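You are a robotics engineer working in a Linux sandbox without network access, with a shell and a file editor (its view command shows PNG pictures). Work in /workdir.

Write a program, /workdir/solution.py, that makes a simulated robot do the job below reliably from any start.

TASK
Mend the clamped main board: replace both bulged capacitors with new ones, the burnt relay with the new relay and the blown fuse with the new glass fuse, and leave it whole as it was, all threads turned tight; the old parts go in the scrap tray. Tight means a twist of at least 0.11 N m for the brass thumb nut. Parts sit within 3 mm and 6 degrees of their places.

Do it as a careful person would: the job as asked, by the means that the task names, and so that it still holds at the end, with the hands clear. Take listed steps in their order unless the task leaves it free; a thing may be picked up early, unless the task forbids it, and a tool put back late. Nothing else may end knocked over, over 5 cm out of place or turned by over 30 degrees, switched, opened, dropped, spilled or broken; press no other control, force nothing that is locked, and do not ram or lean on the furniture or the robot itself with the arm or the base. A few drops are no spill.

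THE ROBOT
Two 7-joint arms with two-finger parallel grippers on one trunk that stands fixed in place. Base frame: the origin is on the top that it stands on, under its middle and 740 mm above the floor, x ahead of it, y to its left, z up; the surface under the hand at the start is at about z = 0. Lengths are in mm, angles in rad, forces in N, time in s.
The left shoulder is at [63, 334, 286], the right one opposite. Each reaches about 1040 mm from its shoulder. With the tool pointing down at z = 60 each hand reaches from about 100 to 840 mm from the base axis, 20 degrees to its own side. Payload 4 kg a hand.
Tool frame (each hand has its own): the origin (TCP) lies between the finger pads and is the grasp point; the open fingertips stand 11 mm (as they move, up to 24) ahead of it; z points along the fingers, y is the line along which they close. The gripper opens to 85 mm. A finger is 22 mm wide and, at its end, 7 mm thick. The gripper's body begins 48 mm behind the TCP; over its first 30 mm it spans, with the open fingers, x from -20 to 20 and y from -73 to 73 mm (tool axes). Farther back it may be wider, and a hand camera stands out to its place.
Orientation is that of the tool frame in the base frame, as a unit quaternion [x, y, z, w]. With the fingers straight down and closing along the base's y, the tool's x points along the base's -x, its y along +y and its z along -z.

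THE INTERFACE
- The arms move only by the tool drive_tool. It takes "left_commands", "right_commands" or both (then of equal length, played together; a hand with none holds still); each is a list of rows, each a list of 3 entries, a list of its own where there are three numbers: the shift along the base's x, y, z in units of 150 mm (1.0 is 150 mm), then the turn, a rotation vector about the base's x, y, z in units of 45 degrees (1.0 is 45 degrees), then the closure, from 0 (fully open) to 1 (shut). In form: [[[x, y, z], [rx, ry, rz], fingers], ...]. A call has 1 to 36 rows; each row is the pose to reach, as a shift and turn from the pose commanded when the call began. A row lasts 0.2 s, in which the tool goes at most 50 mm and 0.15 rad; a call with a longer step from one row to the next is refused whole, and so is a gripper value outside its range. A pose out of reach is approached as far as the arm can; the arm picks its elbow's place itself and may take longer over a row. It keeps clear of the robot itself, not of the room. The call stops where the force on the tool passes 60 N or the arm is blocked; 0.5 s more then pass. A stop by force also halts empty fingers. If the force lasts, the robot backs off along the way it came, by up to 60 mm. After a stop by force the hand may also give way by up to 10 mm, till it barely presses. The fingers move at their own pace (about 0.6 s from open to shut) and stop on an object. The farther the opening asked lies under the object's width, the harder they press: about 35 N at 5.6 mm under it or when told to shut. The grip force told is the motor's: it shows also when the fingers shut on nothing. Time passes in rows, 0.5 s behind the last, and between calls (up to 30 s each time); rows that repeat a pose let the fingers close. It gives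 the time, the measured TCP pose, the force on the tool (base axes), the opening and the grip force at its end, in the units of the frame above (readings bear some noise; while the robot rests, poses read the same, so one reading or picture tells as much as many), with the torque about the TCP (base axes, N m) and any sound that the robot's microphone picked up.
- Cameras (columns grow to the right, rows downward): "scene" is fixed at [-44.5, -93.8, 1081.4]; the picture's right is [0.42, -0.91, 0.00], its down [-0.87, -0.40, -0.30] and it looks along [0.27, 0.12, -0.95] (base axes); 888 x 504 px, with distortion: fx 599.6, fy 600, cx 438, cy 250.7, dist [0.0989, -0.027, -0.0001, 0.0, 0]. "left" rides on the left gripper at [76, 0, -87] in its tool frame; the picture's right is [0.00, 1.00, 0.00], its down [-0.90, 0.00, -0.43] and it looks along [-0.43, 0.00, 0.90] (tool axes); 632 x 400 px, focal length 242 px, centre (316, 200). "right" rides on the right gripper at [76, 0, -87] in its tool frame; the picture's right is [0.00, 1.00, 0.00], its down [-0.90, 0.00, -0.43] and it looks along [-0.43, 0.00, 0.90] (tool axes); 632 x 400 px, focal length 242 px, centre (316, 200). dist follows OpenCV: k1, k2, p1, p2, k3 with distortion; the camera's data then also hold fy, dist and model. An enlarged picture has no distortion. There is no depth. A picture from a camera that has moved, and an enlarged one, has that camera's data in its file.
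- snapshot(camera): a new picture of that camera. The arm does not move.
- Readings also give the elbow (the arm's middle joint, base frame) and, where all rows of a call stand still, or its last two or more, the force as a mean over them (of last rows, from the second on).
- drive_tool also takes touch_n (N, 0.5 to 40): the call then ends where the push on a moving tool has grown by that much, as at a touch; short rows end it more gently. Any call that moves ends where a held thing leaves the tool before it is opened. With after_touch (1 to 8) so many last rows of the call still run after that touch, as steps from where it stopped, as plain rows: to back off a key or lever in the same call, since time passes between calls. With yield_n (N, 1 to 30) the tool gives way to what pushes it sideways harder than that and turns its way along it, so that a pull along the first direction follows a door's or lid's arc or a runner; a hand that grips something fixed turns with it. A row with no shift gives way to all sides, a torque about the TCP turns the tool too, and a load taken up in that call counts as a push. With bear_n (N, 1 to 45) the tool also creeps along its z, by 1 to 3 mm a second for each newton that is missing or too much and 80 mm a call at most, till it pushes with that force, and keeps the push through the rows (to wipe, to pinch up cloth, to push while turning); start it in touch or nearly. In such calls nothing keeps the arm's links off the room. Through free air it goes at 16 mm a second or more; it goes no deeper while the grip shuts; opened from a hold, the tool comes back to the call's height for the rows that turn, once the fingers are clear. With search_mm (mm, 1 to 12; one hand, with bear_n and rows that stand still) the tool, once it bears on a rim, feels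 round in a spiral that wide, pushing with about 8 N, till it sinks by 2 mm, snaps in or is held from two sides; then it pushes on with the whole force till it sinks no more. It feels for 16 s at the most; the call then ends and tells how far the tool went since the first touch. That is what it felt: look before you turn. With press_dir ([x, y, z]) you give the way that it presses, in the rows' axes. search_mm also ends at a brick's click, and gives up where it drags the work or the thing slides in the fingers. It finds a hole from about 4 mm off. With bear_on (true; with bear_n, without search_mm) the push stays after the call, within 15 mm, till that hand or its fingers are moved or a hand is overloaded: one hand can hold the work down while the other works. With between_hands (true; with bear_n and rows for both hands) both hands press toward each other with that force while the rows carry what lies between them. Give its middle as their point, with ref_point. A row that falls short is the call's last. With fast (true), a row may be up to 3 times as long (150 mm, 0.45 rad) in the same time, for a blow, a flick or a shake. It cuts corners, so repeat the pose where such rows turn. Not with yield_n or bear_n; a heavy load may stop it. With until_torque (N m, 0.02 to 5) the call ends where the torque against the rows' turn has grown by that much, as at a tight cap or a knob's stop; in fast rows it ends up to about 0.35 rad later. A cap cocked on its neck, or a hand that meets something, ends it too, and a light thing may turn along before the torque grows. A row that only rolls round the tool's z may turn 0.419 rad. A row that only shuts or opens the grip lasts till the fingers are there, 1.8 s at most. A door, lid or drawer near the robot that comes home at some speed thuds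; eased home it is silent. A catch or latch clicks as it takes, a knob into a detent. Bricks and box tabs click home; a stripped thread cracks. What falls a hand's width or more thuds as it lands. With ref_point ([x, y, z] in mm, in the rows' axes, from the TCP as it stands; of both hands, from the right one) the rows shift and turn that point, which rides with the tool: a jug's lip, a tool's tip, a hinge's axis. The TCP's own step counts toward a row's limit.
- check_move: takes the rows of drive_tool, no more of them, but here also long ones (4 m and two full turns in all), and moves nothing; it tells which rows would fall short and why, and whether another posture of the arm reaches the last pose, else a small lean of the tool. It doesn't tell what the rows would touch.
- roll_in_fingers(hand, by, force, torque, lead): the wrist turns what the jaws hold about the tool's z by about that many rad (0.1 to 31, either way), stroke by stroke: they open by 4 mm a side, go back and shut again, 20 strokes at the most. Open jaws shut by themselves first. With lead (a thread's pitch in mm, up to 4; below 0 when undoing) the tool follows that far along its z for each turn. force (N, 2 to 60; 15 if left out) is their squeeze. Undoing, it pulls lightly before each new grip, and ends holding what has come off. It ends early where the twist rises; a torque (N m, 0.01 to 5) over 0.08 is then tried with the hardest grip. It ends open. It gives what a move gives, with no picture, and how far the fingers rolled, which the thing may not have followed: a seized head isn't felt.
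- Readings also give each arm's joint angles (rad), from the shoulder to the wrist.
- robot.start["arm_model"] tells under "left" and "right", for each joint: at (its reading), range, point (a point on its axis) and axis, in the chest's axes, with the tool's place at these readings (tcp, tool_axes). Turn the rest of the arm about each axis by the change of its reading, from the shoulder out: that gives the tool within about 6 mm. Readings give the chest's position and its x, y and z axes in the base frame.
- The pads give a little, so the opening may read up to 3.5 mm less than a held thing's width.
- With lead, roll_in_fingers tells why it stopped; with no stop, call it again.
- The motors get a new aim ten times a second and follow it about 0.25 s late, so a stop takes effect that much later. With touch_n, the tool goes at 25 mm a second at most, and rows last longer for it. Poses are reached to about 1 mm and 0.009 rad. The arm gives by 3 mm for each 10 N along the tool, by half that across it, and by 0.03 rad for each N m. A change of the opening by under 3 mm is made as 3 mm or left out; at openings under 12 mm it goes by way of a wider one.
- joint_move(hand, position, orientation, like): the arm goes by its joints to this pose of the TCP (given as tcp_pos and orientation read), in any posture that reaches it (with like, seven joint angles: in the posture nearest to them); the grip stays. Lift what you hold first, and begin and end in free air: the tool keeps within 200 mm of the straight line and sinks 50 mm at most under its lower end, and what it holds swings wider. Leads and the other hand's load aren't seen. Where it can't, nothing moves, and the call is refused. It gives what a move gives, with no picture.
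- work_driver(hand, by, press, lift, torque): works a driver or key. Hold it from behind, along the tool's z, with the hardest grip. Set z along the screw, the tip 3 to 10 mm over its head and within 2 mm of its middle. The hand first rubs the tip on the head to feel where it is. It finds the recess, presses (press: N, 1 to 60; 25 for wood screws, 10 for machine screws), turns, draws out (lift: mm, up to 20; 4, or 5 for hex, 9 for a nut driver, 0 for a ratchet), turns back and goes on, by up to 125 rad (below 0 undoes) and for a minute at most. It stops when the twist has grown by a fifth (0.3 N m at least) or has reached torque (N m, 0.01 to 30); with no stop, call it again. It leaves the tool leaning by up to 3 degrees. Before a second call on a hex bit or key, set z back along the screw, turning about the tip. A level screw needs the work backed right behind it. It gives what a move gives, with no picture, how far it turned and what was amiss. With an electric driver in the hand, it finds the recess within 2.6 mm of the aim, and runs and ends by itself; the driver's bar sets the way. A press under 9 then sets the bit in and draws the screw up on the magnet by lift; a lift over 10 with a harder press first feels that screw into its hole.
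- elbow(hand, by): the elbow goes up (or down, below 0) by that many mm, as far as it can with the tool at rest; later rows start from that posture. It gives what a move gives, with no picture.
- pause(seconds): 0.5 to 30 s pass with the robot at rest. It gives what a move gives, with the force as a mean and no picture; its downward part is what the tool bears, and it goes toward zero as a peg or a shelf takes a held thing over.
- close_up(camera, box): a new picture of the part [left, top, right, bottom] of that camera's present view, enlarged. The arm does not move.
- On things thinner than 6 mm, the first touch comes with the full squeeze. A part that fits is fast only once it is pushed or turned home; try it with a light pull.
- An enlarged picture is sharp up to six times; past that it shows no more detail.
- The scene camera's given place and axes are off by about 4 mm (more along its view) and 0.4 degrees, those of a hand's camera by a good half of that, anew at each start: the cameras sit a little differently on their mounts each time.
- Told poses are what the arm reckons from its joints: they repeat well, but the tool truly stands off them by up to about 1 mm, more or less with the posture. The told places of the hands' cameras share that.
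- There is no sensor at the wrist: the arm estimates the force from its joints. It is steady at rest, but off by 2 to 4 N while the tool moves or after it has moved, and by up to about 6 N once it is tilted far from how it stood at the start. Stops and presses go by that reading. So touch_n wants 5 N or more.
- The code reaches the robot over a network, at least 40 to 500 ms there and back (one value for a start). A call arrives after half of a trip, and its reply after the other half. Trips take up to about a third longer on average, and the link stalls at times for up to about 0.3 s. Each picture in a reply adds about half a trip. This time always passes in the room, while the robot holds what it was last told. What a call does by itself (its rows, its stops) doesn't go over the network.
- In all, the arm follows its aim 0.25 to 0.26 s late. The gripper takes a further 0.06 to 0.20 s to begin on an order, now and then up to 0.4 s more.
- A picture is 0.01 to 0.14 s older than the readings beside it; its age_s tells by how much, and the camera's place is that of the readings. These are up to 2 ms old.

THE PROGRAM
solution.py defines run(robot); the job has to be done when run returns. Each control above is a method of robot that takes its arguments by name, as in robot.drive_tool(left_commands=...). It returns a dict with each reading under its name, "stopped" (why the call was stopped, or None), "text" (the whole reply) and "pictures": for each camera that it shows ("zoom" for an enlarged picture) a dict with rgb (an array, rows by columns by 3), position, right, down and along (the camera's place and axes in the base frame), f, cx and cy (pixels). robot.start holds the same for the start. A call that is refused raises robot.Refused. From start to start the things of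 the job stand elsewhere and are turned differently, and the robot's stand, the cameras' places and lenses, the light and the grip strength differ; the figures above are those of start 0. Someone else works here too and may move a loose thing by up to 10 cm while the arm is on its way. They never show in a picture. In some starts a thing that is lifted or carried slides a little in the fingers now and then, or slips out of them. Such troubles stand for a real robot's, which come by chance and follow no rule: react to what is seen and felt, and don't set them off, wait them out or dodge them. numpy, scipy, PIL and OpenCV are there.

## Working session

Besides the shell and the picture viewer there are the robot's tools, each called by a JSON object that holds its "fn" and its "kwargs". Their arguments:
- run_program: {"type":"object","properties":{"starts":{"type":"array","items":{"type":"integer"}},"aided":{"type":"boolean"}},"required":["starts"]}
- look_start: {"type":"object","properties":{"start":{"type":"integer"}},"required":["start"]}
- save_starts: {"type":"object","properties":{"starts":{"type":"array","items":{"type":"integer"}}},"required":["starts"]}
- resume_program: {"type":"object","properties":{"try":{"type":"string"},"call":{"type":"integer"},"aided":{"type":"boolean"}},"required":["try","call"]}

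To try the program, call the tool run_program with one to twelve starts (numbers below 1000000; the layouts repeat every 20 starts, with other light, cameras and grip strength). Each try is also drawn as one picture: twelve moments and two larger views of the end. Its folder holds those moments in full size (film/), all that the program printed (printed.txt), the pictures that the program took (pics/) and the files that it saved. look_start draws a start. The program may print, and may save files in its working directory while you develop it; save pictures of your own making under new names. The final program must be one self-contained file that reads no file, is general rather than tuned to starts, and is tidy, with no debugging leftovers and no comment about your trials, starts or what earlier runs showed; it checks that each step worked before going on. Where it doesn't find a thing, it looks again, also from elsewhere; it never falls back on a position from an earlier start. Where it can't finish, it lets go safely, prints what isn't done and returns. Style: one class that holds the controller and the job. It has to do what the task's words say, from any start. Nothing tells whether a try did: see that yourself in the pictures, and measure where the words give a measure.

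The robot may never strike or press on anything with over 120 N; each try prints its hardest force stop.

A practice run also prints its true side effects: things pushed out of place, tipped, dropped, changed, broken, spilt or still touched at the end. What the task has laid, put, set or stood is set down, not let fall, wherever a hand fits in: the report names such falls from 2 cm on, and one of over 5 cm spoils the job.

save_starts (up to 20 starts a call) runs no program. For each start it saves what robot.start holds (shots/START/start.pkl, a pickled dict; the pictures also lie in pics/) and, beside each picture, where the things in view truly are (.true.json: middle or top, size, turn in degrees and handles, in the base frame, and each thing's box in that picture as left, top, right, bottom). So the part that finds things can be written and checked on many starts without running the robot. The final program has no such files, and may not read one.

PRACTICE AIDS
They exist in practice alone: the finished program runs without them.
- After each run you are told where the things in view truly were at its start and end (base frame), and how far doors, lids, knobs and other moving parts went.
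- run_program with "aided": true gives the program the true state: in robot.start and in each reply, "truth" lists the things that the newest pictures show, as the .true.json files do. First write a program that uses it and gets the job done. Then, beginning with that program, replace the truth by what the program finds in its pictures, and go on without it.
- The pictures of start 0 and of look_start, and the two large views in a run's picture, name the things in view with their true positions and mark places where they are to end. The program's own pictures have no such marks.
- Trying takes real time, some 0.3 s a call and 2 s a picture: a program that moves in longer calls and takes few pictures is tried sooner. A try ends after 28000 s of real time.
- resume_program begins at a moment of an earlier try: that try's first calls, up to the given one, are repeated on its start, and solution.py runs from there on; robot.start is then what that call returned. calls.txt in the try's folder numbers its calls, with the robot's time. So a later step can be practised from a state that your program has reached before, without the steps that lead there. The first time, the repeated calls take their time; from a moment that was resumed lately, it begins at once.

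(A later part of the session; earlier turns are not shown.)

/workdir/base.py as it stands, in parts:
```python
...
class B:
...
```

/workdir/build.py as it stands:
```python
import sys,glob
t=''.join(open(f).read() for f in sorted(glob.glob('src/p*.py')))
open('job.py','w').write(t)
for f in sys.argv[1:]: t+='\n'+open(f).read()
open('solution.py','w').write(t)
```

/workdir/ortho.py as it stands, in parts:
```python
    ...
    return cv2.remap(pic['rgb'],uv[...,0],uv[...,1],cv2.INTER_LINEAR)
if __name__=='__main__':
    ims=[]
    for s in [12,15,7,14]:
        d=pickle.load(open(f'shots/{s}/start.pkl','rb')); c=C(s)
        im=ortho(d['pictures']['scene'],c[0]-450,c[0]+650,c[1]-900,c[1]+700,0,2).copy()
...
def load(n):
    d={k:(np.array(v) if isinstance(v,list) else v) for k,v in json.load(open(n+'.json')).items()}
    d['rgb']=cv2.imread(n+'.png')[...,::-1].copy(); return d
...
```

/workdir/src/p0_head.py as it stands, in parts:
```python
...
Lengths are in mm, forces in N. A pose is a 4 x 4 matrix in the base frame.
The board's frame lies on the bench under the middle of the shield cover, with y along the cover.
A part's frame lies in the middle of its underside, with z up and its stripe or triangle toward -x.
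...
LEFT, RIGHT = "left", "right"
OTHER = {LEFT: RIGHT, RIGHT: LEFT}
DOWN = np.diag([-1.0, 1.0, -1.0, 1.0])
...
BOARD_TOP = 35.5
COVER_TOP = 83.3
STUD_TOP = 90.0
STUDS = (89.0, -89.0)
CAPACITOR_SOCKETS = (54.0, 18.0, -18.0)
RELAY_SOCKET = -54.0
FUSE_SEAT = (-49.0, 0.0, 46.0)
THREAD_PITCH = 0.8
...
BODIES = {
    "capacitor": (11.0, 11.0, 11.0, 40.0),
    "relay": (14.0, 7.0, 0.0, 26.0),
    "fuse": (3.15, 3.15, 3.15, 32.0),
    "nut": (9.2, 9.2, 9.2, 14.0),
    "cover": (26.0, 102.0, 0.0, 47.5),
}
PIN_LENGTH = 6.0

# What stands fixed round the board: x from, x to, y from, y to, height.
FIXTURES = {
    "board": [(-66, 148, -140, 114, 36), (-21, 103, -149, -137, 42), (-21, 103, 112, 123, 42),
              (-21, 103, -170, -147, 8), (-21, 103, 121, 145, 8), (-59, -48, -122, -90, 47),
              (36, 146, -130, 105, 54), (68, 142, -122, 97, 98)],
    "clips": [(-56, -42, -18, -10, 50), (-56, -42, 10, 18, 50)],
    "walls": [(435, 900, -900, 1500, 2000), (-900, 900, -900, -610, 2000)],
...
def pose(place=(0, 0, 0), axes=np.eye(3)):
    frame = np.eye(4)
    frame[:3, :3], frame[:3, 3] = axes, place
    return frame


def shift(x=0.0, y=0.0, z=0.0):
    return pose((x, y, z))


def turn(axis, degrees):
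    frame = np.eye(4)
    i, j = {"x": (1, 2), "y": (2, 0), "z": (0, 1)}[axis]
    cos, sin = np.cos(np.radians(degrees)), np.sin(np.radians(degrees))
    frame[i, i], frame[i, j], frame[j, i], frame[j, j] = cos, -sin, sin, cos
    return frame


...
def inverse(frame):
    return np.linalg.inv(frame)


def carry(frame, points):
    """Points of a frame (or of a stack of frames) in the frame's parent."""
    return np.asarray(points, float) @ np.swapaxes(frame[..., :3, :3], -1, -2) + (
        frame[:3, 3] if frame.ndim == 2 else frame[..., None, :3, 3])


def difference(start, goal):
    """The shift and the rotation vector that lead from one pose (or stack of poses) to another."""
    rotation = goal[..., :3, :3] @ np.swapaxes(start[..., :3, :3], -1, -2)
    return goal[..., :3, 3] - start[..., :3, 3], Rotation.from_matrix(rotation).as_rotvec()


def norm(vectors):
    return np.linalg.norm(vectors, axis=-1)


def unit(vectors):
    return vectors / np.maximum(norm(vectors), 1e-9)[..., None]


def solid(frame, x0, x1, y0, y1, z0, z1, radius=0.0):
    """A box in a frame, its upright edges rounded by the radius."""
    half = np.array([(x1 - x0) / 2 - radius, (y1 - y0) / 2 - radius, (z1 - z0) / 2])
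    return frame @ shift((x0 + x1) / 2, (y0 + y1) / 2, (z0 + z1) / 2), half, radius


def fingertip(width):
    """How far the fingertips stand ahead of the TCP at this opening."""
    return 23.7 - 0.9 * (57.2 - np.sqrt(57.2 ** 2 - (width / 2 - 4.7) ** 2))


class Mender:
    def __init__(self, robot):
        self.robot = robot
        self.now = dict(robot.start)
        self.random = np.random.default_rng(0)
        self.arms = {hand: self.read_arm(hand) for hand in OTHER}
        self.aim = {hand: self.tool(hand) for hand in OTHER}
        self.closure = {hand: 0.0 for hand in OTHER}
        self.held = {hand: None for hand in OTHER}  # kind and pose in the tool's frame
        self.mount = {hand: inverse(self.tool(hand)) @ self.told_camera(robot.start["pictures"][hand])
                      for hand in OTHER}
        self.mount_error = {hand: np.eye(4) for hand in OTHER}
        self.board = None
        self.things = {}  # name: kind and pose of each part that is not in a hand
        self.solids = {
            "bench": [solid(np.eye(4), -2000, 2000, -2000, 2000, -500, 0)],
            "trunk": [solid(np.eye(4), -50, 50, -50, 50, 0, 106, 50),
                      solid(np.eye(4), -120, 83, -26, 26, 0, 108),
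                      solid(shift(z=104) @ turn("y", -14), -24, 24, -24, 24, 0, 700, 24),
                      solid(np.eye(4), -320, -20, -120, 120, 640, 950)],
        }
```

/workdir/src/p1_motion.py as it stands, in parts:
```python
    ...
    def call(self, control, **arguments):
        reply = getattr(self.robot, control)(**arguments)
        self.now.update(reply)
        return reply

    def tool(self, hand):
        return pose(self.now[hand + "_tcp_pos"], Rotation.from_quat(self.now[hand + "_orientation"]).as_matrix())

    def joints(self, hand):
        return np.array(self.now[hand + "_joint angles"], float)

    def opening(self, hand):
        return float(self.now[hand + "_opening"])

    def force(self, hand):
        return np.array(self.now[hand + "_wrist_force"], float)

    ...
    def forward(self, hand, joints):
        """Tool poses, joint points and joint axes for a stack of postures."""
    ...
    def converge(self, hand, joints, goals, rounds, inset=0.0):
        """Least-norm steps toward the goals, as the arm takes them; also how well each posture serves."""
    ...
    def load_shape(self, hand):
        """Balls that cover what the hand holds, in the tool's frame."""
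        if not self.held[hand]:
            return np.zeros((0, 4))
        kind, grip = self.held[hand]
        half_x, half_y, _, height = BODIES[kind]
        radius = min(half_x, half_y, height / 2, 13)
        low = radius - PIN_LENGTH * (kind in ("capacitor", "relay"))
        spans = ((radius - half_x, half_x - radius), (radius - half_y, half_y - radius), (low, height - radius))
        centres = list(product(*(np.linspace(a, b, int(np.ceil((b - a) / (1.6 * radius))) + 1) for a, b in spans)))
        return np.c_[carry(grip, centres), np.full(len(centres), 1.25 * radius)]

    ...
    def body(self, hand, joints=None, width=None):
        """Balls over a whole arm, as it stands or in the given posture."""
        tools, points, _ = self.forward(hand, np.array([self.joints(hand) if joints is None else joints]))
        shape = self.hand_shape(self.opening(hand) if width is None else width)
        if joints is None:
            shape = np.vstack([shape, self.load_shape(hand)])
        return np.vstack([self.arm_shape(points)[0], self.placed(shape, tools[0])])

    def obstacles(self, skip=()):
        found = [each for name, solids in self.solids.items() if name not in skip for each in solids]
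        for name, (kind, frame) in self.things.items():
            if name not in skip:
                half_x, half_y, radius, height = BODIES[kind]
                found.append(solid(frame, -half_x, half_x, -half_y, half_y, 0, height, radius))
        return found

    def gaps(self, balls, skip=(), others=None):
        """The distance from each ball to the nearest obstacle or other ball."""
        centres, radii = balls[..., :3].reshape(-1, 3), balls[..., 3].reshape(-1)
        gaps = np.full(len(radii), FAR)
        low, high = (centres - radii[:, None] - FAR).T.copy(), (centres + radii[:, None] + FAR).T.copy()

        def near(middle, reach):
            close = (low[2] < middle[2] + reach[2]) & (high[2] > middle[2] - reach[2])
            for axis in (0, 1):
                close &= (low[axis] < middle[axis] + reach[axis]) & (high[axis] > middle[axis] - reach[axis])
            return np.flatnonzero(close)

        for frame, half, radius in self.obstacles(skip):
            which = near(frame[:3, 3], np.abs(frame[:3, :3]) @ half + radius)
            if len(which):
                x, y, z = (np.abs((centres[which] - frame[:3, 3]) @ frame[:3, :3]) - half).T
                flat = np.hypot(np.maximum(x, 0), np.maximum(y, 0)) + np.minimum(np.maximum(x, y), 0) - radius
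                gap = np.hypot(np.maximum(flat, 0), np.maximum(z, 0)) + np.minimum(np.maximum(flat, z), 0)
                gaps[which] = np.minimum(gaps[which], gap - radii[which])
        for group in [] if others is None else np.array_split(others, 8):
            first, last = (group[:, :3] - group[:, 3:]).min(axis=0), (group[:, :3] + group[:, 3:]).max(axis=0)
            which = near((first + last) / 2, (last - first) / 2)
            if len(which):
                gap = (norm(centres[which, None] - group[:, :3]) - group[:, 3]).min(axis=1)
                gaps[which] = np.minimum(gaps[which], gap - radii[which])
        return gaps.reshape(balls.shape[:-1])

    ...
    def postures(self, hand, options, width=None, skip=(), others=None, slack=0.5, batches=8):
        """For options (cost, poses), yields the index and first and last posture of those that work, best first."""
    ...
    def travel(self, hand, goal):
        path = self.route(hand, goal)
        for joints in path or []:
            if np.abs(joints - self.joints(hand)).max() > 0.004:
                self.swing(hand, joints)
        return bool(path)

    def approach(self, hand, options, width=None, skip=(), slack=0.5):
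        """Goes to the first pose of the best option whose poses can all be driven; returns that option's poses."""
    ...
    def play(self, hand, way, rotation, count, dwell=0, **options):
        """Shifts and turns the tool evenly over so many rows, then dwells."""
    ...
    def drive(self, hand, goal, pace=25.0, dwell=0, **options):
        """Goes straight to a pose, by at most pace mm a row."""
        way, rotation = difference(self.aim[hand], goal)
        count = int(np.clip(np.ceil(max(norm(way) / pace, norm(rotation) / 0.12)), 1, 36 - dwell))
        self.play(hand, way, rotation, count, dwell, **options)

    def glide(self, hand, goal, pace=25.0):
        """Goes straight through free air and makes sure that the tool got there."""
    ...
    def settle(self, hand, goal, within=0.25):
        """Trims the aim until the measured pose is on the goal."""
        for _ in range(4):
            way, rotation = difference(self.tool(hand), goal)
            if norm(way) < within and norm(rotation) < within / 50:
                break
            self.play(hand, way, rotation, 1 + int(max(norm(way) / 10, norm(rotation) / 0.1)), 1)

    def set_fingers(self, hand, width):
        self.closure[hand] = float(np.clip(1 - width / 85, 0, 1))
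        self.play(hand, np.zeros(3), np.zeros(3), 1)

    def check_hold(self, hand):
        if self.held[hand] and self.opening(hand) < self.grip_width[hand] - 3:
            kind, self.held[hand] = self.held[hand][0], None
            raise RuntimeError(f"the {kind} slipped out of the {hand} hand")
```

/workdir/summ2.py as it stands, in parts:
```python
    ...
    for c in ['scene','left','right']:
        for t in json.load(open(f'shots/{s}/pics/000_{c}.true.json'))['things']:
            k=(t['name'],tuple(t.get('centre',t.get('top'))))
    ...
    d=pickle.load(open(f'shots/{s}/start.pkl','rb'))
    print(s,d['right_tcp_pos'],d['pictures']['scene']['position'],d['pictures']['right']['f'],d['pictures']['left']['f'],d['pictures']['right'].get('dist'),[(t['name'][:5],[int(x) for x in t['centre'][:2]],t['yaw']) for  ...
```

```bash
cd /workdir && python3 - <<'E'
import re
t=open('src/p0_head.py').read()
t=t.replace('''class Mender:
''','''def kind_of(name):
    return name.split()[-1]


def middle_of(name, frame):
    return carry(frame, (0, 0, BODIES[kind_of(name)][3] / 2))


class Mender:
''')
t=t.replace('''        self.held = {hand: None for hand in OTHER}  # kind and pose in the tool's frame
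''','''        self.held = {hand: None for hand in OTHER}  # name, and pose in the tool's frame
        self.grip_width = {hand: 0.0 for hand in OTHER}
''')
t=t.replace('''        self.things = {}  # name: kind and pose of each part that is not in a hand
''','''        self.tray = None
        self.things = {}  # the pose of each part that is not in a hand
        self.astray = set()  # parts that have to be looked for
''')
open('src/p0_head.py','w').write(t)
t=open('src/p1_motion.py').read()
t=t.replace('''        kind, grip = self.held[hand]
        half_x, half_y, _, height = BODIES[kind]
''','''        name, grip = self.held[hand]
        kind = kind_of(name)
        half_x, half_y, _, height = BODIES[kind]
''')
t=t.replace('''        for name, (kind, frame) in self.things.items():
            if name not in skip:
                half_x, half_y, radius, height = BODIES[kind]
''','''        for name, frame in self.things.items():
            if name not in skip and name not in self.astray:
                half_x, half_y, radius, height = BODIES[kind_of(name)]
''')
t=t.replace('''            kind, self.held[hand] = self.held[hand][0], None
            raise RuntimeError(f"the {kind} slipped out of the {hand} hand")
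''','''            name = self.let_go(hand)
            self.astray.add(name)
            raise RuntimeError(f"the {name} slipped out of the {hand} hand")

    def let_go(self, hand):
        """Notes that the hand no longer has its part."""
        (name, grip), self.held[hand] = self.held[hand], None
        self.things[name] = self.tool(hand) @ grip
        return name
''')
open('src/p1_motion.py','w').write(t)
E
cat > src/p3_handling.py <<'E'

    # ---------------------------------------------------------------- grips

    @staticmethod
    def top_grips(name, frame, depth, headings=(90, -90)):
        """Grips from a standing part's top, with the fingertips so deep below it."""
        half_x, _, _, height = BODIES[kind_of(name)]
        above = height - depth + fingertip(2 * half_x)
        return [(0.0, frame @ shift(z=above) @ turn("z", heading) @ DOWN) for heading in headings]

    @staticmethod
    def lying_grips(name, frame, by_foot):
        """Grips across a part that lies on its side: by its foot with the camera toward the pins, or by its middle."""
        kind = kind_of(name)
        half_x, half_y, radius, height = BODIES[kind]
        toward_foot = -frame[:3, 2]
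        if radius:
            across = unit(np.cross((0, 0, -1), toward_foot))
        else:
            across = frame[:3, 0] if abs(frame[2, 0]) < 0.7 else frame[:3, 1]
            across = across * np.sign(across @ np.cross((0, 0, -1), toward_foot))
        depth = half_y if abs(frame[2, 0]) < 0.7 or radius else half_x
        along = FOOT_GRIP[kind] - 11 if by_foot else height / 2
        base = pose(carry(frame, (0, 0, along)), np.c_[toward_foot, across, np.cross(toward_foot, across)])
        tip, grips = fingertip(2 * half_x), []
        pitches = (0, 15, 30, 42) if by_foot else (0, 20, -20, 40, -40)
        for pitch, roll, flip in product(pitches, (0, 15, -15, 30, -30) if radius else (0,), (0,) if by_foot else (0, 180)):
            sin, cos = abs(np.sin(np.radians(pitch))), np.cos(np.radians(pitch))
            if abs(roll) and abs(pitch) > 30:
                continue
            reach = min(depth - 2.2, (depth - 2.2 - (half_x + 12) * abs(np.sin(np.radians(roll)))) / np.cos(np.radians(roll)))
            if reach < 1.5:
                continue
            corner = shift(x=(6 * sin if by_foot else 0), z=reach - 11 * sin)
            tool = base @ turn("x", roll) @ corner @ turn("y", -pitch) @ turn("z", flip) @ shift(z=-tip)
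            grips.append((abs(pitch) / 20 + abs(roll) / 10 + 0 * cos, tool))
        return grips

    @staticmethod
    def fuse_grips(frame):
        """Slanted grips, so that only a corner of each finger dips between the clips; the camera is on top."""
        centre, grips = middle_of("fuse", frame), []
        for side, pitch in product((1, -1), (45, 38)):
            along = side * frame[:3, 2]
            across = unit(np.cross((0, 0, -1), along))
            base = pose(centre, np.c_[along, across, np.cross(along, across)])
            slope = np.tan(np.radians(pitch))
            corner = shift(x=3.7 * (slope - 1 / slope), z=3.5)
            grips.append(((45 - pitch) / 7, base @ corner @ turn("y", pitch) @ shift(x=11, z=-fingertip(6))))
        return grips

    # ---------------------------------------------------------------- taking and putting

    def rest(self, hand):
        """Takes a hand up and out of the other's way."""
        side = 1 if hand == LEFT else -1
        tool = self.tool(hand)
        if tool[2, 3] > 400 and side * tool[1, 3] > 370:
            return
        options = [(abs(x - 340) / 200, [shift(x, side * y, 440) @ turn("z", heading) @ DOWN])
                   for x, y, heading in product((340, 260, 420), (460, 390), range(0, 360, 90))]
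        self.approach(hand, options, slack=10)

    def work_with(self, hand):
        self.rest(OTHER[hand])

    @staticmethod
    def from_above(grips, height):
        return [(cost, [shift(z=height) @ tool, tool]) for cost, tool in grips]

    def can_take(self, hand, name, grips, width):
        options = self.from_above(grips, HOVER)
        return any(self.postures(hand, options, width, [name], others=np.array([[0, 0, 3000.0, 1]] * 8), batches=3))

    def close_on(self, hand, name, frame, width):
        """Shuts the fingers and takes the part on, if they stop at its width."""
        self.set_fingers(hand, 0)
        if not width - 4.5 < self.opening(hand) < width + 2:
            raise RuntimeError(f"the {hand} hand closed to {self.opening(hand)} mm on the {name}")
        grip = inverse(self.tool(hand)) @ frame
        self.things.pop(name, None)
        self.held[hand], self.grip_width[hand] = (name, grip), self.opening(hand)

    def reach_for(self, hand, name, grips, width, skip=()):
        """Brings the open fingers round a part, looking again on the way; grips(frame) lists the ways to hold it."""
        self.work_with(hand)
        self.set_fingers(hand, width)
        for _ in range(5):
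            if name in self.astray:
                self.search(name)
                self.work_with(hand)
            options = self.from_above(grips(self.things[name]), HOVER)
            planned = self.approach(hand, options, skip=[name, *skip])[1]
            if not self.glance(hand, name):
                self.astray.add(name)
                continue
            tool = min((tool for _, tool in grips(self.things[name])), key=lambda tool: self.apart(tool, planned))
            if self.apart(tool, planned) < 10:
                self.glide(hand, shift(z=HOVER) @ tool)
                self.glide(hand, shift(z=24) @ tool)
                self.drive(hand, tool, pace=5, touch_n=12)
                if not self.now["stopped"]:
                    self.settle(hand, tool, within=0.5)
                    return tool
                self.glide(hand, shift(z=HOVER) @ tool)
        raise RuntimeError(f"the {hand} hand could not get round the {name}")

    @staticmethod
    def apart(first, second):
        way, rotation = difference(first, second)
        return norm(way) + 30 * norm(rotation)

    def take(self, hand, name, grips, width, skip=(), lift=HOVER):
        """Picks a part up, or pulls it out, and measures how it sits in the fingers."""
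        margin = 9 if kind_of(name) == "fuse" else 12
        tool = self.reach_for(hand, name, grips, width + margin, skip)
        try:
            self.close_on(hand, name, self.things[name], width)
        except RuntimeError:
            self.set_fingers(hand, width + margin)
            self.glide(hand, shift(z=HOVER) @ tool)
            raise
        self.drive(hand, shift(z=14) @ tool, pace=3.5)
        self.glide(hand, shift(z=lift) @ tool)
        self.measure_hold(hand)

    def put(self, hand, places, skip=()):
        """Sets the held part down at the best of the places (cost, pose) and draws the hand back."""
        name, grip = self.held[hand]
        width = self.grip_width[hand] + 12
        options = self.from_above([(cost, frame @ inverse(grip)) for cost, frame in places], HOVER)
        planned = self.approach(hand, options, width, skip)[1]
        self.measure_hold(hand)
        slid = self.held[hand][1]
        tool = shift(z=self.lowest(name, planned @ grip) - self.lowest(name, planned @ slid)) @ planned
        self.glide(hand, shift(z=22) @ tool)
        self.drive(hand, tool, pace=4, touch_n=8)
        self.release(hand, width)

    def release(self, hand, width, rise=HOVER):
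        self.let_go(hand)
        self.set_fingers(hand, width)
        self.glide(hand, shift(z=rise) @ self.tool(hand))

    @staticmethod
    def lowest(name, frame):
        """The height of a part's lowest point."""
        kind = kind_of(name)
        half_x, half_y, radius, height = BODIES[kind]
        up = frame[2, :3]
        low = min(0, height * up[2]) - (half_x - radius) * abs(up[0]) - (half_y - radius) * abs(up[1])
        low -= radius * np.hypot(up[0], up[1])
        if kind in PINS:
            low = min(low, *(up @ (x, y, -PIN_LENGTH) for x, y in PINS[kind]))
        return frame[2, 3] + low

    def free_spots(self, room, near):
        """Clear spots (cost, x, y) on the bench that have so much room round them, the nearest first."""
        spots = carry(self.board, [(x, y, 0) for x in range(-160, 400, 30) for y in range(-570, 330, 30)])
        spots = spots[(spots[:, 0] > 130) & (spots[:, 0] < 560)]
        columns = np.array([[*self.arms[hand]["points"][0][:2], 20, 75] for hand in OTHER] * 4)
        ring = [(room * share * np.cos(angle), room * share * np.sin(angle), z)
                for share in (0.3, 0.65, 1) for angle in np.arange(12) * np.pi / 6 for z in (10, 60)]
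        balls = np.concatenate([spots[:, None] + ring, np.full((len(spots), len(ring), 1), 14)], axis=2)
        spots = spots[self.gaps(balls, ["bench"], columns).min(axis=1) > 0]
        costs = norm(spots[:, :2] - near[:2]) / 150
        for name, frame in self.things.items():
            if "new" in name:
                costs += np.maximum(0, room + 70 - norm(spots[:, :2] - frame[:2, 3])) / 15
        return sorted((cost, x, y) for cost, (x, y, _) in zip(costs, spots))

    def put_aside(self, hand, resting):
        """Sets the held part on a clear spot of the bench, any way round, resting as in the given pose."""
        name, grip = self.held[hand]
        centre = middle_of(name, resting)
        level = shift(-centre[0], -centre[1], 0.6 - self.lowest(name, resting)) @ resting
        room = 115 if name == "cover" else 45
        spots = self.free_spots(room, self.tool(hand)[:3, 3])[:30]
        self.put(hand, [(cost + abs(heading) / 180, shift(x, y) @ turn("z", heading) @ level)
                        for cost, x, y in spots for heading in (0, 45, -45, 90, -90, 180)])

    def scrap(self, hand):
        """Lays the held part in the tray."""
        name, grip = self.held[hand]
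        places = []
        for (crowding, spot), heading, slant in product(self.tray_spots(hand), range(0, 360, 45), (45, 25, 60, 0)):
            for roll in (0, 180):
                tool = turn("z", heading) @ turn("y", slant) @ turn("z", roll) @ DOWN
                frame = tool @ grip
                centre = middle_of(name, frame)
                tips = carry(tool, [(x, 0, fingertip(self.grip_width[hand])) for x in (-11, 11)])
                floor = min(self.lowest(name, frame), tips[:, 2].min() - 1.5)
                frame = shift(spot[0] - centre[0], spot[1] - centre[1], spot[2] + 1 - floor) @ frame
                places.append((crowding + (middle_of(name, frame)[2] - spot[2]) / 8, frame))
        self.put(hand, places)
        del self.things[name]

    # ---------------------------------------------------------------- turning a part upright

    def fetch(self, name):
        """Gets a new part into the right hand, held by its top."""
        kind = kind_of(name)
        if self.held[RIGHT]:
            return
        if not self.held[LEFT]:
            if name in self.astray:
                self.search(name)
            if self.things[name][2, 2] > 0.9:
                return self.take(RIGHT, name, lambda frame: self.top_grips(name, frame, TOP_GRIP[kind]), 2 * BODIES[kind][0])
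            width = 2 * BODIES[kind][0]
            if abs(self.things[name][2, 0]) > 0.7 and kind == "relay" or not self.can_take(
                    LEFT, name, self.lying_grips(name, self.things[name], True), width + 12):
                self.move_into_the_open(name)
            self.take(LEFT, name, lambda frame: self.lying_grips(name, frame, True), width)
        self.hand_over(name)

    def take_lying(self, name):
        """Picks a lying part up by its middle with whichever hand can; returns that hand."""
        width = 2 * BODIES[kind_of(name)][0]
        for hand in (RIGHT, LEFT):
            if self.can_take(hand, name, self.lying_grips(name, self.things[name], False), width + 12):
                self.take(hand, name, lambda frame: self.lying_grips(name, frame, False), width)
                return hand
        raise RuntimeError(f"no hand can get at the {name}")

    def move_into_the_open(self, name):
        """Lays a part where the left hand can take it by its foot."""
        resting = self.things[name]
        hand = self.take_lying(name)
        axis = resting[:3, 2]
        flat = pose(axes=Rotation.align_vectors([unit(axis * [1, 1, 0])], [axis])[0].as_matrix()) @ resting
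        centre = middle_of(name, flat)
        level = shift(-centre[0], -centre[1], 0.6 - self.lowest(name, flat)) @ flat
        places = []
        for (cost, x, y), heading in product(self.free_spots(50, self.tool(hand)[:3, 3]), (0, 90, -90, 180)):
            frame = shift(x, y) @ turn("z", heading) @ level
            if len(places) < 12 and self.can_take(LEFT, name, self.lying_grips(name, frame, True)[:1], 2 * BODIES[kind_of(name)][0] + 12):
                places.append((cost + abs(heading) / 180, frame))
        self.put(hand, places)

    def hand_over(self, name):
        """The left hand holds a part out by its foot, and the right hand takes it by its top."""
        kind = kind_of(name)
        width = 2 * BODIES[kind][0]
        self.set_fingers(RIGHT, width + 12)
        self.meet(name)
        self.measure_hold(LEFT)
        for _ in range(2):
            frame = self.sight_in_hand(RIGHT, LEFT)
            tool = min((tool for _, tool in self.top_grips(name, frame, TOP_GRIP[kind])),
                       key=lambda tool: self.apart(tool, self.tool(RIGHT)))
            self.glide(RIGHT, tool @ shift(z=-TOP_GRIP[kind] - 12))
        self.drive(RIGHT, tool, pace=4, touch_n=12)
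        self.settle(RIGHT, tool, within=0.5)
        self.close_on(RIGHT, name, frame, width)
        self.held[LEFT] = None
        self.set_fingers(LEFT, width + 14)
        self.glide(LEFT, self.tool(LEFT) @ shift(z=-HOVER))
        self.measure_hold(RIGHT)

    def meet(self, name):
        """Brings both hands to a place where the right one can take the left one's part; low down if possible."""
        kind, grip = kind_of(name), self.held[LEFT][1]
        width = 2 * BODIES[kind][0] + 12
        slant = np.degrees(np.arccos(grip[2, 2]))
        here, meetings = self.tool(LEFT)[:3, 3], []
        spots = [(cost, x, y, z) for cost, x, y in self.free_spots(30, here)[:60] for z in (75, 110, 150, 200)]
        spots += [(3.0, *carry(self.board, (x, y, z))) for x, y, z in product((0, 60), (-200, -100, 0), (170, 230))]
        for _ in range(700):
            cost, x, y, z = spots[self.random.integers(len(spots))]
            lean = self.random.uniform(-15, 15) + slant / 2
            tool = turn("z", self.random.uniform(0, 360)) @ turn("x", self.random.normal(0, 12)) @ turn("y", lean) @ DOWN
            tool = shift(*((x, y, z) - middle_of(name, tool @ grip))) @ tool
            meetings.append((cost + z / 40, tool))
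        nobody = np.array([[0, 0, 3000.0, 1]] * 8)

        def takings(tool):
            return [(0.0, [top @ shift(z=-HOVER), top]) for _, top in self.top_grips(name, tool @ grip, TOP_GRIP[kind])]

        def in_reach(tool):
            tracks = np.array([poses for _, poses in takings(tool)])
            span = norm(carry(tracks, [(0, 0, -309)])[:, :, 0] - self.arms[RIGHT]["points"][1])
            return 260 < span.min() and span.max() < 715

        options = [(cost, [tool, tool @ shift(z=-HOVER)]) for cost, tool in meetings if in_reach(tool)]
        tried = set()
        for index, giving, _ in self.postures(LEFT, options, width, slack=10, batches=20):
            if index in tried:
                continue
            tried.add(index)
            giver = self.body(LEFT, giving)
            giver = giver[giver[:, 3] > 12]
            for _, taking, _ in self.postures(RIGHT, takings(options[index][1][0]), width, others=giver, slack=3):
                if self.travel(LEFT, giving) and self.travel(RIGHT, taking):
                    return
                break
        raise RuntimeError(f"the hands find no place to pass the {name}")
E
python3 - <<'E'
t=open('/workdir/src/p0_head.py').read()
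t=t.replace('''PIN_LENGTH = 6.0
''','''PINS = {"capacitor": ((-5, 0), (5, 0)), "relay": ((-7, -3), (-7, 3), (8, 0))}
PIN_LENGTH = 6.0
FOOT_GRIP = {"capacitor": 14.0, "relay": 10.0}  # how much of a body the fingers cover from below
TOP_GRIP = {"capacitor": 20.0, "relay": 13.0}  # and from above
HOVER = 55.0
''')
open('/workdir/src/p0_head.py','w').write(t)
E
cat > src/p4_job.py <<'E'

    # ---------------------------------------------------------------- nuts and cover

    def furnish(self, board):
        """Lays the fixtures and the board's own parts out round the board's frame."""
        self.board = board
        for name, boxes in FIXTURES.items():
            self.solids[name] = [solid(board, *box[:4], -20, box[4]) for box in boxes]
        self.solids["studs"] = [solid(board @ shift(y=y), -5, 5, -5, 5, 0, STUD_TOP, 5) for y in STUDS]
        self.seats = {"cover": board @ shift(z=COVER_TOP - BODIES["cover"][3]),
                      "relay": board @ shift(0, RELAY_SOCKET, BOARD_TOP),
                      "fuse": board @ shift(*FUSE_SEAT) @ turn("x", 90) @ shift(z=-BODIES["fuse"][3] / 2)}
        for side, y in zip(("left", "right"), STUDS):
            self.seats[side + " nut"] = board @ shift(0, y, COVER_TOP)
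        for side, y in zip(("left", "middle", "right"), CAPACITOR_SOCKETS):
            self.seats[side + " capacitor"] = board @ shift(0, y, BOARD_TOP)
        self.things.update(self.seats)

    def over_stud(self, name, tool, sense, rise):
        """Brings the right hand over a nut's grip, in a posture that allows long strokes; returns the stroke."""
        for stroke in (5.2, 4.2, 3.0, 1.8):
            options = []
            for heading in range(0, 360, 40):
                first = tool @ turn("z", heading)
                turns = [first @ turn("z", -sense * np.degrees(stroke) * share) for share in (0.25, 0.5, 0.75, 1)]
                options.append((0.0, [shift(z=rise) @ first, first, *turns]))
            if any(self.postures(RIGHT, options, 30, [name, "studs", "cover"])):
                return self.approach(RIGHT, options, 30, [name, "studs", "cover"])[1], stroke
        raise RuntimeError(f"the right hand has no room to turn the {name}")

    def spin(self, angle, rise=0.0, **options):
        self.play(RIGHT, np.array([0, 0, rise]), np.array([0, 0, angle]), int(np.ceil(abs(angle) / 0.23)), **options)

    def unscrew(self, name):
        self.work_with(RIGHT)
        self.set_fingers(RIGHT, 30)
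        tool = self.top_grips(name, self.things[name], 12.0, [0])[0][1]
        tool, stroke = self.over_stud(name, tool, 1, HOVER)
        self.glide(RIGHT, shift(z=22) @ tool)
        self.drive(RIGHT, tool, pace=5, touch_n=12)
        self.settle(RIGHT, tool)
        rise, turned = THREAD_PITCH * stroke / (2 * np.pi), 0.0
        while turned < 75:
            self.close_on(RIGHT, name, self.things[name], 2 * BODIES["nut"][0])
            self.spin(stroke, rise)
            turned += stroke
            if turned > 25 and self.comes_away():
                return self.glide(RIGHT, shift(z=40) @ self.aim[RIGHT])
            self.let_go(RIGHT)
            self.set_fingers(RIGHT, 28)
            self.spin(-stroke)
        raise RuntimeError(f"the {name} does not come off")

    def comes_away(self):
        """Pulls lightly at what the right hand holds, and goes back if that stays fast."""
        aim, height = self.aim[RIGHT], self.tool(RIGHT)[2, 3]
        self.drive(RIGHT, shift(z=4.5) @ aim, pace=3, dwell=1)
        if self.tool(RIGHT)[2, 3] - height > 3:
            return True
        self.drive(RIGHT, aim)
        return False

    def take_nut_off(self, name):
        self.unscrew(name)
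        self.put_aside(RIGHT, self.seats[name])

    def cover_grips(self, frame):
        return self.top_grips("cover", frame, 20.0)

    def take_cover_off(self):
        self.take(RIGHT, "cover", self.cover_grips, 2 * BODIES["cover"][0], lift=72)
        self.put_aside(RIGHT, self.seats["cover"])
E
cat > fake.py <<'E'
"""offline kinematic stand-in for checking the planner"""
import pickle,json,sys,time,numpy as np,importlib
import job; from job import *
def truth(s):
    out={}
    for c in ['scene','left','right']:
        for t in json.load(open(f'shots/{s}/pics/000_{c}.true.json'))['things']:
            out[(t['name'],tuple(t.get('centre',t.get('top'))))]=t
    return list(out.values())
class Fake:
    class Refused(Exception): pass
    def __init__(f,s):
        f.start=pickle.load(open(f'shots/{s}/start.pkl','rb')); f.q={h:np.array(f.start[h+'_joint angles']) for h in OTHER}; f.op={h:85. for h in OTHER}; f.t=0; f.want=0; f.n=0; f.low=[]
    def reply(f):
        r={'stopped':None,'text':'heard: snap','t':f.t}; f.n+=1
        for h in OTHER:
            T=f.m.forward(h,f.q[h][None])[0][0]
            r.update({h+'_tcp_pos':T[:3,3].tolist(),h+'_orientation':Rotation.from_matrix(T[:3,:3]).as_quat().tolist(),h+'_joint angles':f.q[h].tolist(),h+'_opening':f.op[h],h+'_wrist_force':[0,0,0]})
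        return r
    def joint_move(f,hand,position,orientation,like):
        f.t+=0.8+np.abs(f.q[hand]-like).max()/.35; f.q[hand]=np.array(like); return f.reply()
    def drive_tool(f,left_commands=None,right_commands=None,**kw):
        h=LEFT if left_commands else RIGHT; rows=left_commands or right_commands
        T=f.m.forward(h,f.q[h][None])[0][0]
        for d,r,c in rows:
            G=pose(T[:3,3]+np.array(d)*150,Rotation.from_rotvec(np.array(r)*np.pi/4).as_matrix()@T[:3,:3])
            q,e=f.m.converge(h,f.q[h][None],G[None],4); f.q[h]=q[0]
            if e[0]<0.03: print('   !! poor ease',h,e,q.round(2))
        w=85*(1-c); f.op[h]=w if w>0 else (f.op[h] if f.m.held[h] else f.want); f.t+=.2*len(rows)+.7
        return f.reply()
def leaflet_solid(c,yaw):
    F=shift(c[0],c[1])@turn('z',yaw+90)@shift(x=-96.5)
    return [solid(F@turn('y',27),0,8,-210,210,0,298),solid(F,60,193,-210,210,0,110)]
class Sim(Mender):
    def close_on(s,hand,name,frame,width): s.robot.want=width-1.5; return super().close_on(hand,name,frame,width)
    def glance(s,hand,name): return True
    def measure_hold(s,hand): pass
    def sight_in_hand(s,looker,holder): return s.tool(holder)@s.held[holder][1]
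    def tray_spots(s,hand): return [(0,carry(s.tray,(x,y,4))) for x,y in ((-30,-15),(30,-15))]
    def setup(s,n,rng):
        tr=truth(n); g=lambda k:[t for t in tr if t['name']==k]
        c=g('shield cover')[0]['centre']; s.furnish(shift(c[0],c[1])); B=s.board
        L=g('main board leaflet')[0]; s.solids['leaflet']=leaflet_solid(L['centre'],L['yaw'])
        s.tray=B@shift(130,250)
        s.solids['tray']=[solid(s.tray,*b) for b in [(-75,75,-60,60,0,4),(-75,-71,-60,60,0,28),(71,75,-60,60,0,28),(-75,75,-60,-56,0,28),(-75,75,56,60,0,28)]]
        s.solids['foam']=[solid(B,-69,148,-289,-236,0,20)]
        s.things['new fuse']=B@shift(-46,-260,31)@turn('x',90)@shift(z=-16)
        s.news=[]
        for nm,t in list(zip(['first new capacitor','second new capacitor'],g('filter capacitor')))+[('new relay',t) for t in g('relay')]:
            h=BODIES[kind_of(nm)][3]
            a=t['yaw']+(180*rng.integers(2))
            s.things[nm]=shift(*t['centre'])@turn('z',a)@turn('y',90)@turn('z',90 if 'relay' in nm else rng.uniform(0,360))@shift(z=-h/2+3); s.news.append(nm)
def trial(n,seed=0):
    f=Fake(n); m=Sim(f); f.m=m; m.now.update(f.reply()); m.setup(n,np.random.default_rng(seed+n*100)); log=[]
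    def step(tag,fn):
        t0=time.time(); t=f.t
        try: fn(); log.append(f'{tag}:{f.t-t:.0f}/{time.time()-t0:.0f}')
        except RuntimeError as e: log.append(f'{tag}:FAIL({e})'); m.held={LEFT:None,RIGHT:None}
    def out(name):
        k=kind_of(name); m.take(RIGHT,name,lambda fr:m.top_grips(name,fr,TOP_GRIP[k]),2*BODIES[k][0]); m.scrap(RIGHT)
    def ins(name,seat):
        m.fetch(name); m.work_with(RIGHT); m.put(RIGHT,[(0,m.seats[seat])])
    step('n1',lambda:m.take_nut_off('left nut')); step('n2',lambda:m.take_nut_off('right nut')); step('cv',m.take_cover_off)
    for nm,seat in zip(['first new capacitor','second new capacitor','new relay'],['left capacitor','right capacitor','relay']):
        step('out',lambda:out(seat))
        if nm in m.things: step('in',lambda:ins(nm,seat))
    def fo():
        for h in (LEFT,RIGHT):
            if m.can_take(h,'fuse',m.fuse_grips(m.things['fuse']),15,['clips']): break
        log.append(h[0]); m.take(h,'fuse',m.fuse_grips,6.3,['clips']); m.scrap(h)
    def fi():
        for h in (LEFT,RIGHT):
            if m.can_take(h,'fuse',m.fuse_grips(m.seats['fuse']),15,['clips']) and m.can_take(h,'new fuse',m.fuse_grips(m.things['new fuse']),15): break
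        log.append(h[0]); m.take(h,'new fuse',m.fuse_grips,6.3); S=m.seats['fuse']; c=shift(*middle_of('fuse',S))
        F=m.tool(h)@m.held[h][1]; F=shift(*(middle_of('fuse',S)-middle_of('fuse',F)))@F
        m.put(h,[(0,c@turn('z',a)@inverse(c)@F) for a in (0,180)],['clips'])
    step('fo',fo); step('fi',fi)
    print(n,f'T={f.t:.0f} calls={f.n}',' '.join(log),flush=True)
if __name__=='__main__':
    for n in sys.argv[1:]: trial(int(n))
E
python3 - <<'E'
t=open('/workdir/src/p3_handling.py').read()
t=t.replace('''    def can_take(self, hand, name, grips, width):
        options = self.from_above(grips, HOVER)
        return any(self.postures(hand, options, width, [name], others=np.array([[0, 0, 3000.0, 1]] * 8), batches=3))
''','''    def can_take(self, hand, name, grips, width, skip=()):
        """Whether the hand can reach one of the grips, once the other hand is out of its way."""
        column = self.body(OTHER[hand])[:5]
        return any(self.postures(hand, self.from_above(grips, HOVER), width, [name, *skip], column, batches=3))
''')
t=t.replace('''        nobody = np.array([[0, 0, 3000.0, 1]] * 8)
''','')
t=t.replace('''for hand in OTHER] * 4)''','''for hand in OTHER])''')
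open('/workdir/src/p3_handling.py','w').write(t)
t=open('/workdir/src/p1_motion.py').read()
t=t.replace("np.array_split(others, 8)","np.array_split(others, 1 + len(others) // 14)")
open('/workdir/src/p1_motion.py','w').write(t)
E
python3 build.py; time python3 fake.py 0
```

```text
Traceback (most recent call last):
  File "/workdir/fake.py", line 80, in <module>
    for n in sys.argv[1:]: trial(int(n))
                           ~~~~~^^^^^^^^
  File "/workdir/fake.py", line 54, in trial
    f=Fake(n); m=Sim(f); f.m=m; m.now.update(f.reply()); m.setup(n,np.random.default_rng(seed+n*100)); log=[]
                 ~~~^^^
  File "/workdir/job.py", line 130, in __init__
    self.mount = {hand: inverse(self.tool(hand)) @ self.told_camera(robot.start["pictures"][hand])
                                                   ^^^^^^^^^^^^^^^^
AttributeError: 'Sim' object has no attribute 'told_camera'

real	0m2.761s
user	0m1.453s
sys	0m1.221s
```

```bash
cd /workdir && cat > src/p2_vision.py <<'E'

    # ---------------------------------------------------------------- pictures

    @staticmethod
    def told_camera(picture):
        axes = np.c_[picture["right"], picture["down"], picture["along"]]
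        return pose(picture["position"], Rotation.from_matrix(axes).as_matrix())

    def view_of(self, camera, picture):
        told = self.told_camera(picture)
        return {"camera": camera, "rgb": picture["rgb"], "told": told, "dist": picture.get("dist"),
                "pose": told @ self.mount_error.get(camera, np.eye(4)),
                "focal": np.array([picture["f"], picture.get("fy", picture["f"])], float),
                "centre": np.array([picture["cx"], picture["cy"]], float)}

    def look(self, camera):
        return self.view_of(camera, self.call("snapshot", camera=camera)["pictures"][camera])

    def enlarge(self, hand, points, margin=1.15):
        """An enlarged picture of some points from where the hand stands, or None if they are out of view."""
        whole = self.view_of(hand, self.robot.start["pictures"][hand])
        whole["pose"] = self.tool(hand) @ self.mount[hand] @ self.mount_error[hand]
        size = np.array(whole["rgb"].shape[1::-1], float)
        pixels = self.project(whole, points)
        middle = (pixels.min(axis=0) + pixels.max(axis=0)) / 2
        if (middle < 0).any() or (middle > size).any():
            return None
        half = size / 2 * np.clip((np.ptp(pixels, axis=0) / size).max() * margin, 1 / 6, 1)
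        middle = np.clip(middle, half, size - half)
        box = [int(round(value)) for value in (*(middle - half), *(middle + half))]
        return self.view_of(hand, self.call("close_up", camera=hand, box=box)["pictures"]["zoom"])

    @staticmethod
    def project(view, points):
        local = (np.asarray(points, float) - view["pose"][:3, 3]) @ view["pose"][:3, :3]
        flat = local[..., :2] / np.maximum(local[..., 2:], 1e-3)
        if view["dist"] is not None:
            square = np.minimum((flat ** 2).sum(axis=-1, keepdims=True), 1.5)
            flat = flat * (1 + view["dist"][0] * square + view["dist"][1] * square ** 2)
        return view["centre"] + view["focal"] * flat

    @staticmethod
    def on_level(view, pixels, height):
        """Where the rays through some pixels of a hand camera meet a level plane."""
        flat = (np.asarray(pixels, float) - view["centre"]) / view["focal"]
        rays = np.concatenate([flat, np.ones_like(flat[..., :1])], axis=-1) @ view["pose"][:3, :3].T
        return view["pose"][:3, 3] + rays * (height - view["pose"][2, 3]) / np.minimum(rays[..., 2:], -1e-3)

    def viewpoints(self, hand, target, distance, headings=range(0, 360, 45), leans=(0, 18, -18), skip=()):
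        """Options from which the hand's camera has a clear sight of a point, ahead of the fingers."""
        sight = turn("y", -14)[:3, 2]
        eye = self.mount[hand][:3, 3]
        ways = list(product(headings, leans))
        tools = np.array([turn("z", heading) @ turn("y", -lean) @ DOWN for heading, lean in ways])
        tools[:, :3, 3] = target - tools[:, :3, :3] @ (eye + distance * sight)
        lines = carry(tools, eye + np.outer(np.arange(30, distance - 22, 12), sight))
        balls = np.concatenate([lines, np.full(lines.shape[:2] + (1,), 0.0)], axis=2)
        room = self.gaps(balls, skip, self.body(OTHER[hand])).min(axis=1)
        return [(abs(lean) / 18 + max(0, 18 - gap) / 5, [tool])
                for (_, lean), tool, gap in zip(ways, tools, room) if gap > 3]
E
python3 build.py; time python3 fake.py 0
```

```text
0 T=408 calls=199 n1:85/4 n2:83/3 cv:32/3 out:28/1 in:FAIL(the hands find no place to pass the first new capacitor) out:26/1 in:FAIL(the hands find no place to pass the second new capacitor) out:25/1 in:FAIL(the hands find no place to pass the new relay) l fo:28/1 l fi:40/1
real	0m33.925s
user	0m29.383s
sys	0m4.733s
```

```bash
cd /workdir && python3 - <<'E'
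t=open('/workdir/src/p3_handling.py').read()
a=t.index("        tip, grips = fingertip(2 * half_x), []"); b=t.index("        return grips",a)
t=t[:a]+'''        pitches = (0, 20, -20, 40, -40) if not by_foot else (0, 15, 30) if radius else (0, 15)
        rolls, flips, grips = (0, 14, -14) if radius else (0,), (0,) if by_foot else (0, 180), []
        for pitch, roll, flip in product(pitches, rolls, flips):
            reach = depth - 2.2 - (half_x + 13) * abs(np.sin(np.radians(roll))) - 11 * abs(np.sin(np.radians(pitch)))
            tool = base @ turn("x", roll) @ shift(z=reach) @ turn("y", -pitch) @ turn("z", flip)
            if not (roll and abs(pitch) > 20):
                grips.append((abs(pitch) / 20 + abs(roll) / 7, tool @ shift(z=-fingertip(2 * half_x))))
'''+t[b:]
t=t.replace("lean = self.random.uniform(-15, 15) + slant / 2","lean = self.random.uniform(-20, 20) - (180 - slant) / 2")
open('/workdir/src/p3_handling.py','w').write(t)
E
python3 build.py; export OMP_NUM_THREADS=1 OPENBLAS_NUM_THREADS=1; (python3 fake.py 0 1 2 3 4 5 6 7 8 9 > o1.txt 2>&1 & python3 fake.py 10 11 12 13 14 15 16 17 18 19 > o2.txt 2>&1; wait); cat o1.txt o2.txt
```

```text
0 T=437 calls=214 n1:85/4 n2:83/3 cv:32/3 out:28/1 in:51/6 out:19/1 in:60/5 out:18/1 in:FAIL(no hand can get at the new relay) l fo:29/1 l fi:32/1
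1 T=512 calls=240 n1:88/3 n2:79/3 cv:34/1 out:27/1 in:56/4 out:24/1 in:75/6 out:18/1 in:FAIL(the hands find no place to pass the new relay) l fo:26/1 l fi:39/1
2 T=348 calls=163 n1:99/3 n2:74/3 cv:35/1 out:24/1 in:FAIL(the right hand has no free way) out:23/1 in:FAIL(the hands find no place to pass the second new capacitor) out:27/1 in:FAIL(no hand can get at the new relay) r fo:FAIL(the right hand has no free way) r fi:FAIL(the right hand has no free way)
3 T=510 calls=233 n1:86/4 n2:94/3 cv:29/1 out:26/1 in:FAIL(the right hand has no free way) out:25/1 in:79/12 out:20/1 in:59/7 l fo:32/1 l fi:41/1
4 T=421 calls=195 n1:87/4 n2:82/3 cv:33/1 out:23/1 in:FAIL(no hand can get at the first new capacitor) out:21/1 in:69/5 out:23/1 in:FAIL(the right hand has no free way) l fo:31/1 l fi:34/1
5 T=474 calls=219 n1:86/4 n2:83/3 cv:35/1 out:25/1 in:FAIL(no hand can get at the first new capacitor) out:25/1 in:65/3 out:20/1 in:70/3 l fo:30/1 l fi:36/1
6 T=457 calls=214 n1:87/4 n2:82/3 cv:35/1 out:25/1 in:60/6 out:24/1 in:54/12 out:20/1 in:FAIL(no hand can get at the new relay) l fo:30/1 l fi:40/1
7 T=287 calls=128 n1:90/4 n2:95/3 cv:25/1 out:27/1 in:FAIL(the right hand has no free way) out:26/1 in:FAIL(the right hand has no free way) out:24/1 in:FAIL(no hand can get at the new relay) l fo:FAIL(the right hand has no free way) l fi:FAIL(the right hand has no free way)
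8 T=391 calls=177 n1:87/4 n2:95/3 cv:26/1 out:28/1 in:FAIL(the hands find no place to pass the first new capacitor) out:32/1 in:FAIL(no hand can get at the second new capacitor) out:25/1 in:FAIL(no hand can get at the new relay) l fo:28/1 l fi:43/1
9 T=238 calls=122 n1:FAIL(the right hand has no room to turn the left nut) n2:94/4 cv:28/1 out:24/1 in:FAIL(no hand can get at the first new capacitor) out:20/1 in:FAIL(the hands find no place to pass the second new capacitor) out:27/1 in:FAIL(no hand can get at the new relay) r fo:FAIL(the right hand has no free way) r fi:FAIL(the right hand has no free way)
10 T=566 calls=264 n1:86/4 n2:82/3 cv:33/1 out:29/1 in:60/7 out:22/1 in:68/4 out:24/1 in:92/8 l fo:30/1 l fi:40/1
11 T=425 calls=207 n1:85/3 n2:88/2 cv:36/1 out:23/1 in:FAIL(the hands find no place to pass the first new capacitor) out:30/1 in:58/2 out:18/1 in:FAIL(no hand can get at the new relay) l fo:29/1 l fi:36/1
12 T=425 calls=192 n1:99/4 n2:75/3 cv:39/1 out:25/1 in:FAIL(the hands find no place to pass the first new capacitor) out:25/1 out:22/1 in:84/29 r fo:FAIL(the right hand has no free way) r fi:FAIL(the right hand has no free way)
13 T=465 calls=221 n1:85/4 n2:83/3 cv:34/1 out:27/1 in:58/4 out:22/1 in:69/13 out:18/1 in:FAIL(no hand can get at the new relay) l fo:37/1 l fi:32/1
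14 T=486 calls=233 n1:86/3 n2:84/2 cv:34/1 out:23/1 in:FAIL(the right hand has no free way) out:23/1 in:64/5 out:21/1 in:68/20 l fo:27/1 l fi:40/1
15 T=517 calls=263 n1:100/5 n2:87/3 cv:FAIL(the right hand has no free way) out:18/1 in:62/6 out:18/1 in:54/6 out:19/1 in:78/4 l fo:30/1 l fi:37/1
16 T=429 calls=212 n1:86/4 n2:82/3 cv:33/1 out:23/1 in:FAIL(no hand can get at the first new capacitor) out:21/1 in:54/5 out:18/1 in:FAIL(the hands find no place to pass the new relay) l fo:28/2 l fi:33/1
17 T=453 calls=216 n1:87/3 n2:81/3 cv:34/1 out:26/1 in:58/12 out:21/1 in:54/6 out:18/1 in:FAIL(no hand can get at the new relay) l fo:33/1 l fi:40/1
18 T=434 calls=202 n1:86/3 n2:82/3 cv:35/1 out:26/1 in:FAIL(the right hand has no free way) out:28/1 in:FAIL(no hand can get at the second new capacitor) out:23/1 in:FAIL(the right hand has no free way) l fo:45/12 l fi:42/1
19 T=567 calls=255 n1:88/3 n2:81/2 cv:34/1 out:24/1 in:73/3 out:24/1 in:79/28 out:24/1 in:67/4 l fo:35/1 l fi:38/0
```

```bash
cd /workdir && cat > lay.py <<'E'
from fake import *
import cv2
ims=[]
for n in range(20):
    tr=truth(n); g=lambda k:[t for t in tr if t['name']==k]
    c=np.array(g('shield cover')[0]['centre'][:2]); S=0.62
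    im=np.full((380,380,3),255,np.uint8)
    P=lambda p:np.round(np.stack([(190-p[...,1])*S,(590-p[...,0])*S],-1)*16).astype(np.int32)
    def rect(F,x0,x1,y0,y1,col): cv2.fillConvexPoly(im,P(carry(F,[(x0,y0,0),(x1,y0,0),(x1,y1,0),(x0,y1,0)])),col,16,4)
    B=shift(*c)
    rect(B,-21,103,-170,145,(220,190,170)); rect(B,-66,148,-140,114,(90,130,190)); rect(B,-21,103,-149,-137,(120,60,30)); rect(B,-69,148,-289,-236,(200,170,240))
    L=g('main board leaflet')[0]; rect(shift(*L['centre'][:2])@turn('z',L['yaw']+90),-96.5,96.5,-210,210,(200,200,200))
    for p in ((0,0),(60,-330)): cv2.circle(im,P(np.array(p,float)),int(48*S*16),(80,80,80),-1,16,4)
    rect(np.eye(4),-100,80,-24,24,(130,130,130))
    for t in g('filter capacitor')+g('relay'):
        F=shift(*t['centre'][:2])@turn('z',t['yaw'])
        if t['name']=='relay': rect(F,-16,10,-14,14,(0,160,255)); rect(F,10,16,-8,8,(0,0,0))
        else: rect(F,-23,17,-11,11,(200,0,0)); rect(F,17,23,-5,5,(0,0,0))
    cv2.putText(im,str(n),(3,14),0,.5,(0,0,255)); cv2.rectangle(im,(0,0),(379,379),(0,0,0)); ims.append(im)
cv2.imwrite('v/a.png',np.vstack([np.hstack(ims[i:i+5]) for i in range(0,20,5)]))
E
python3 lay.py
```

```text
(no output)
```

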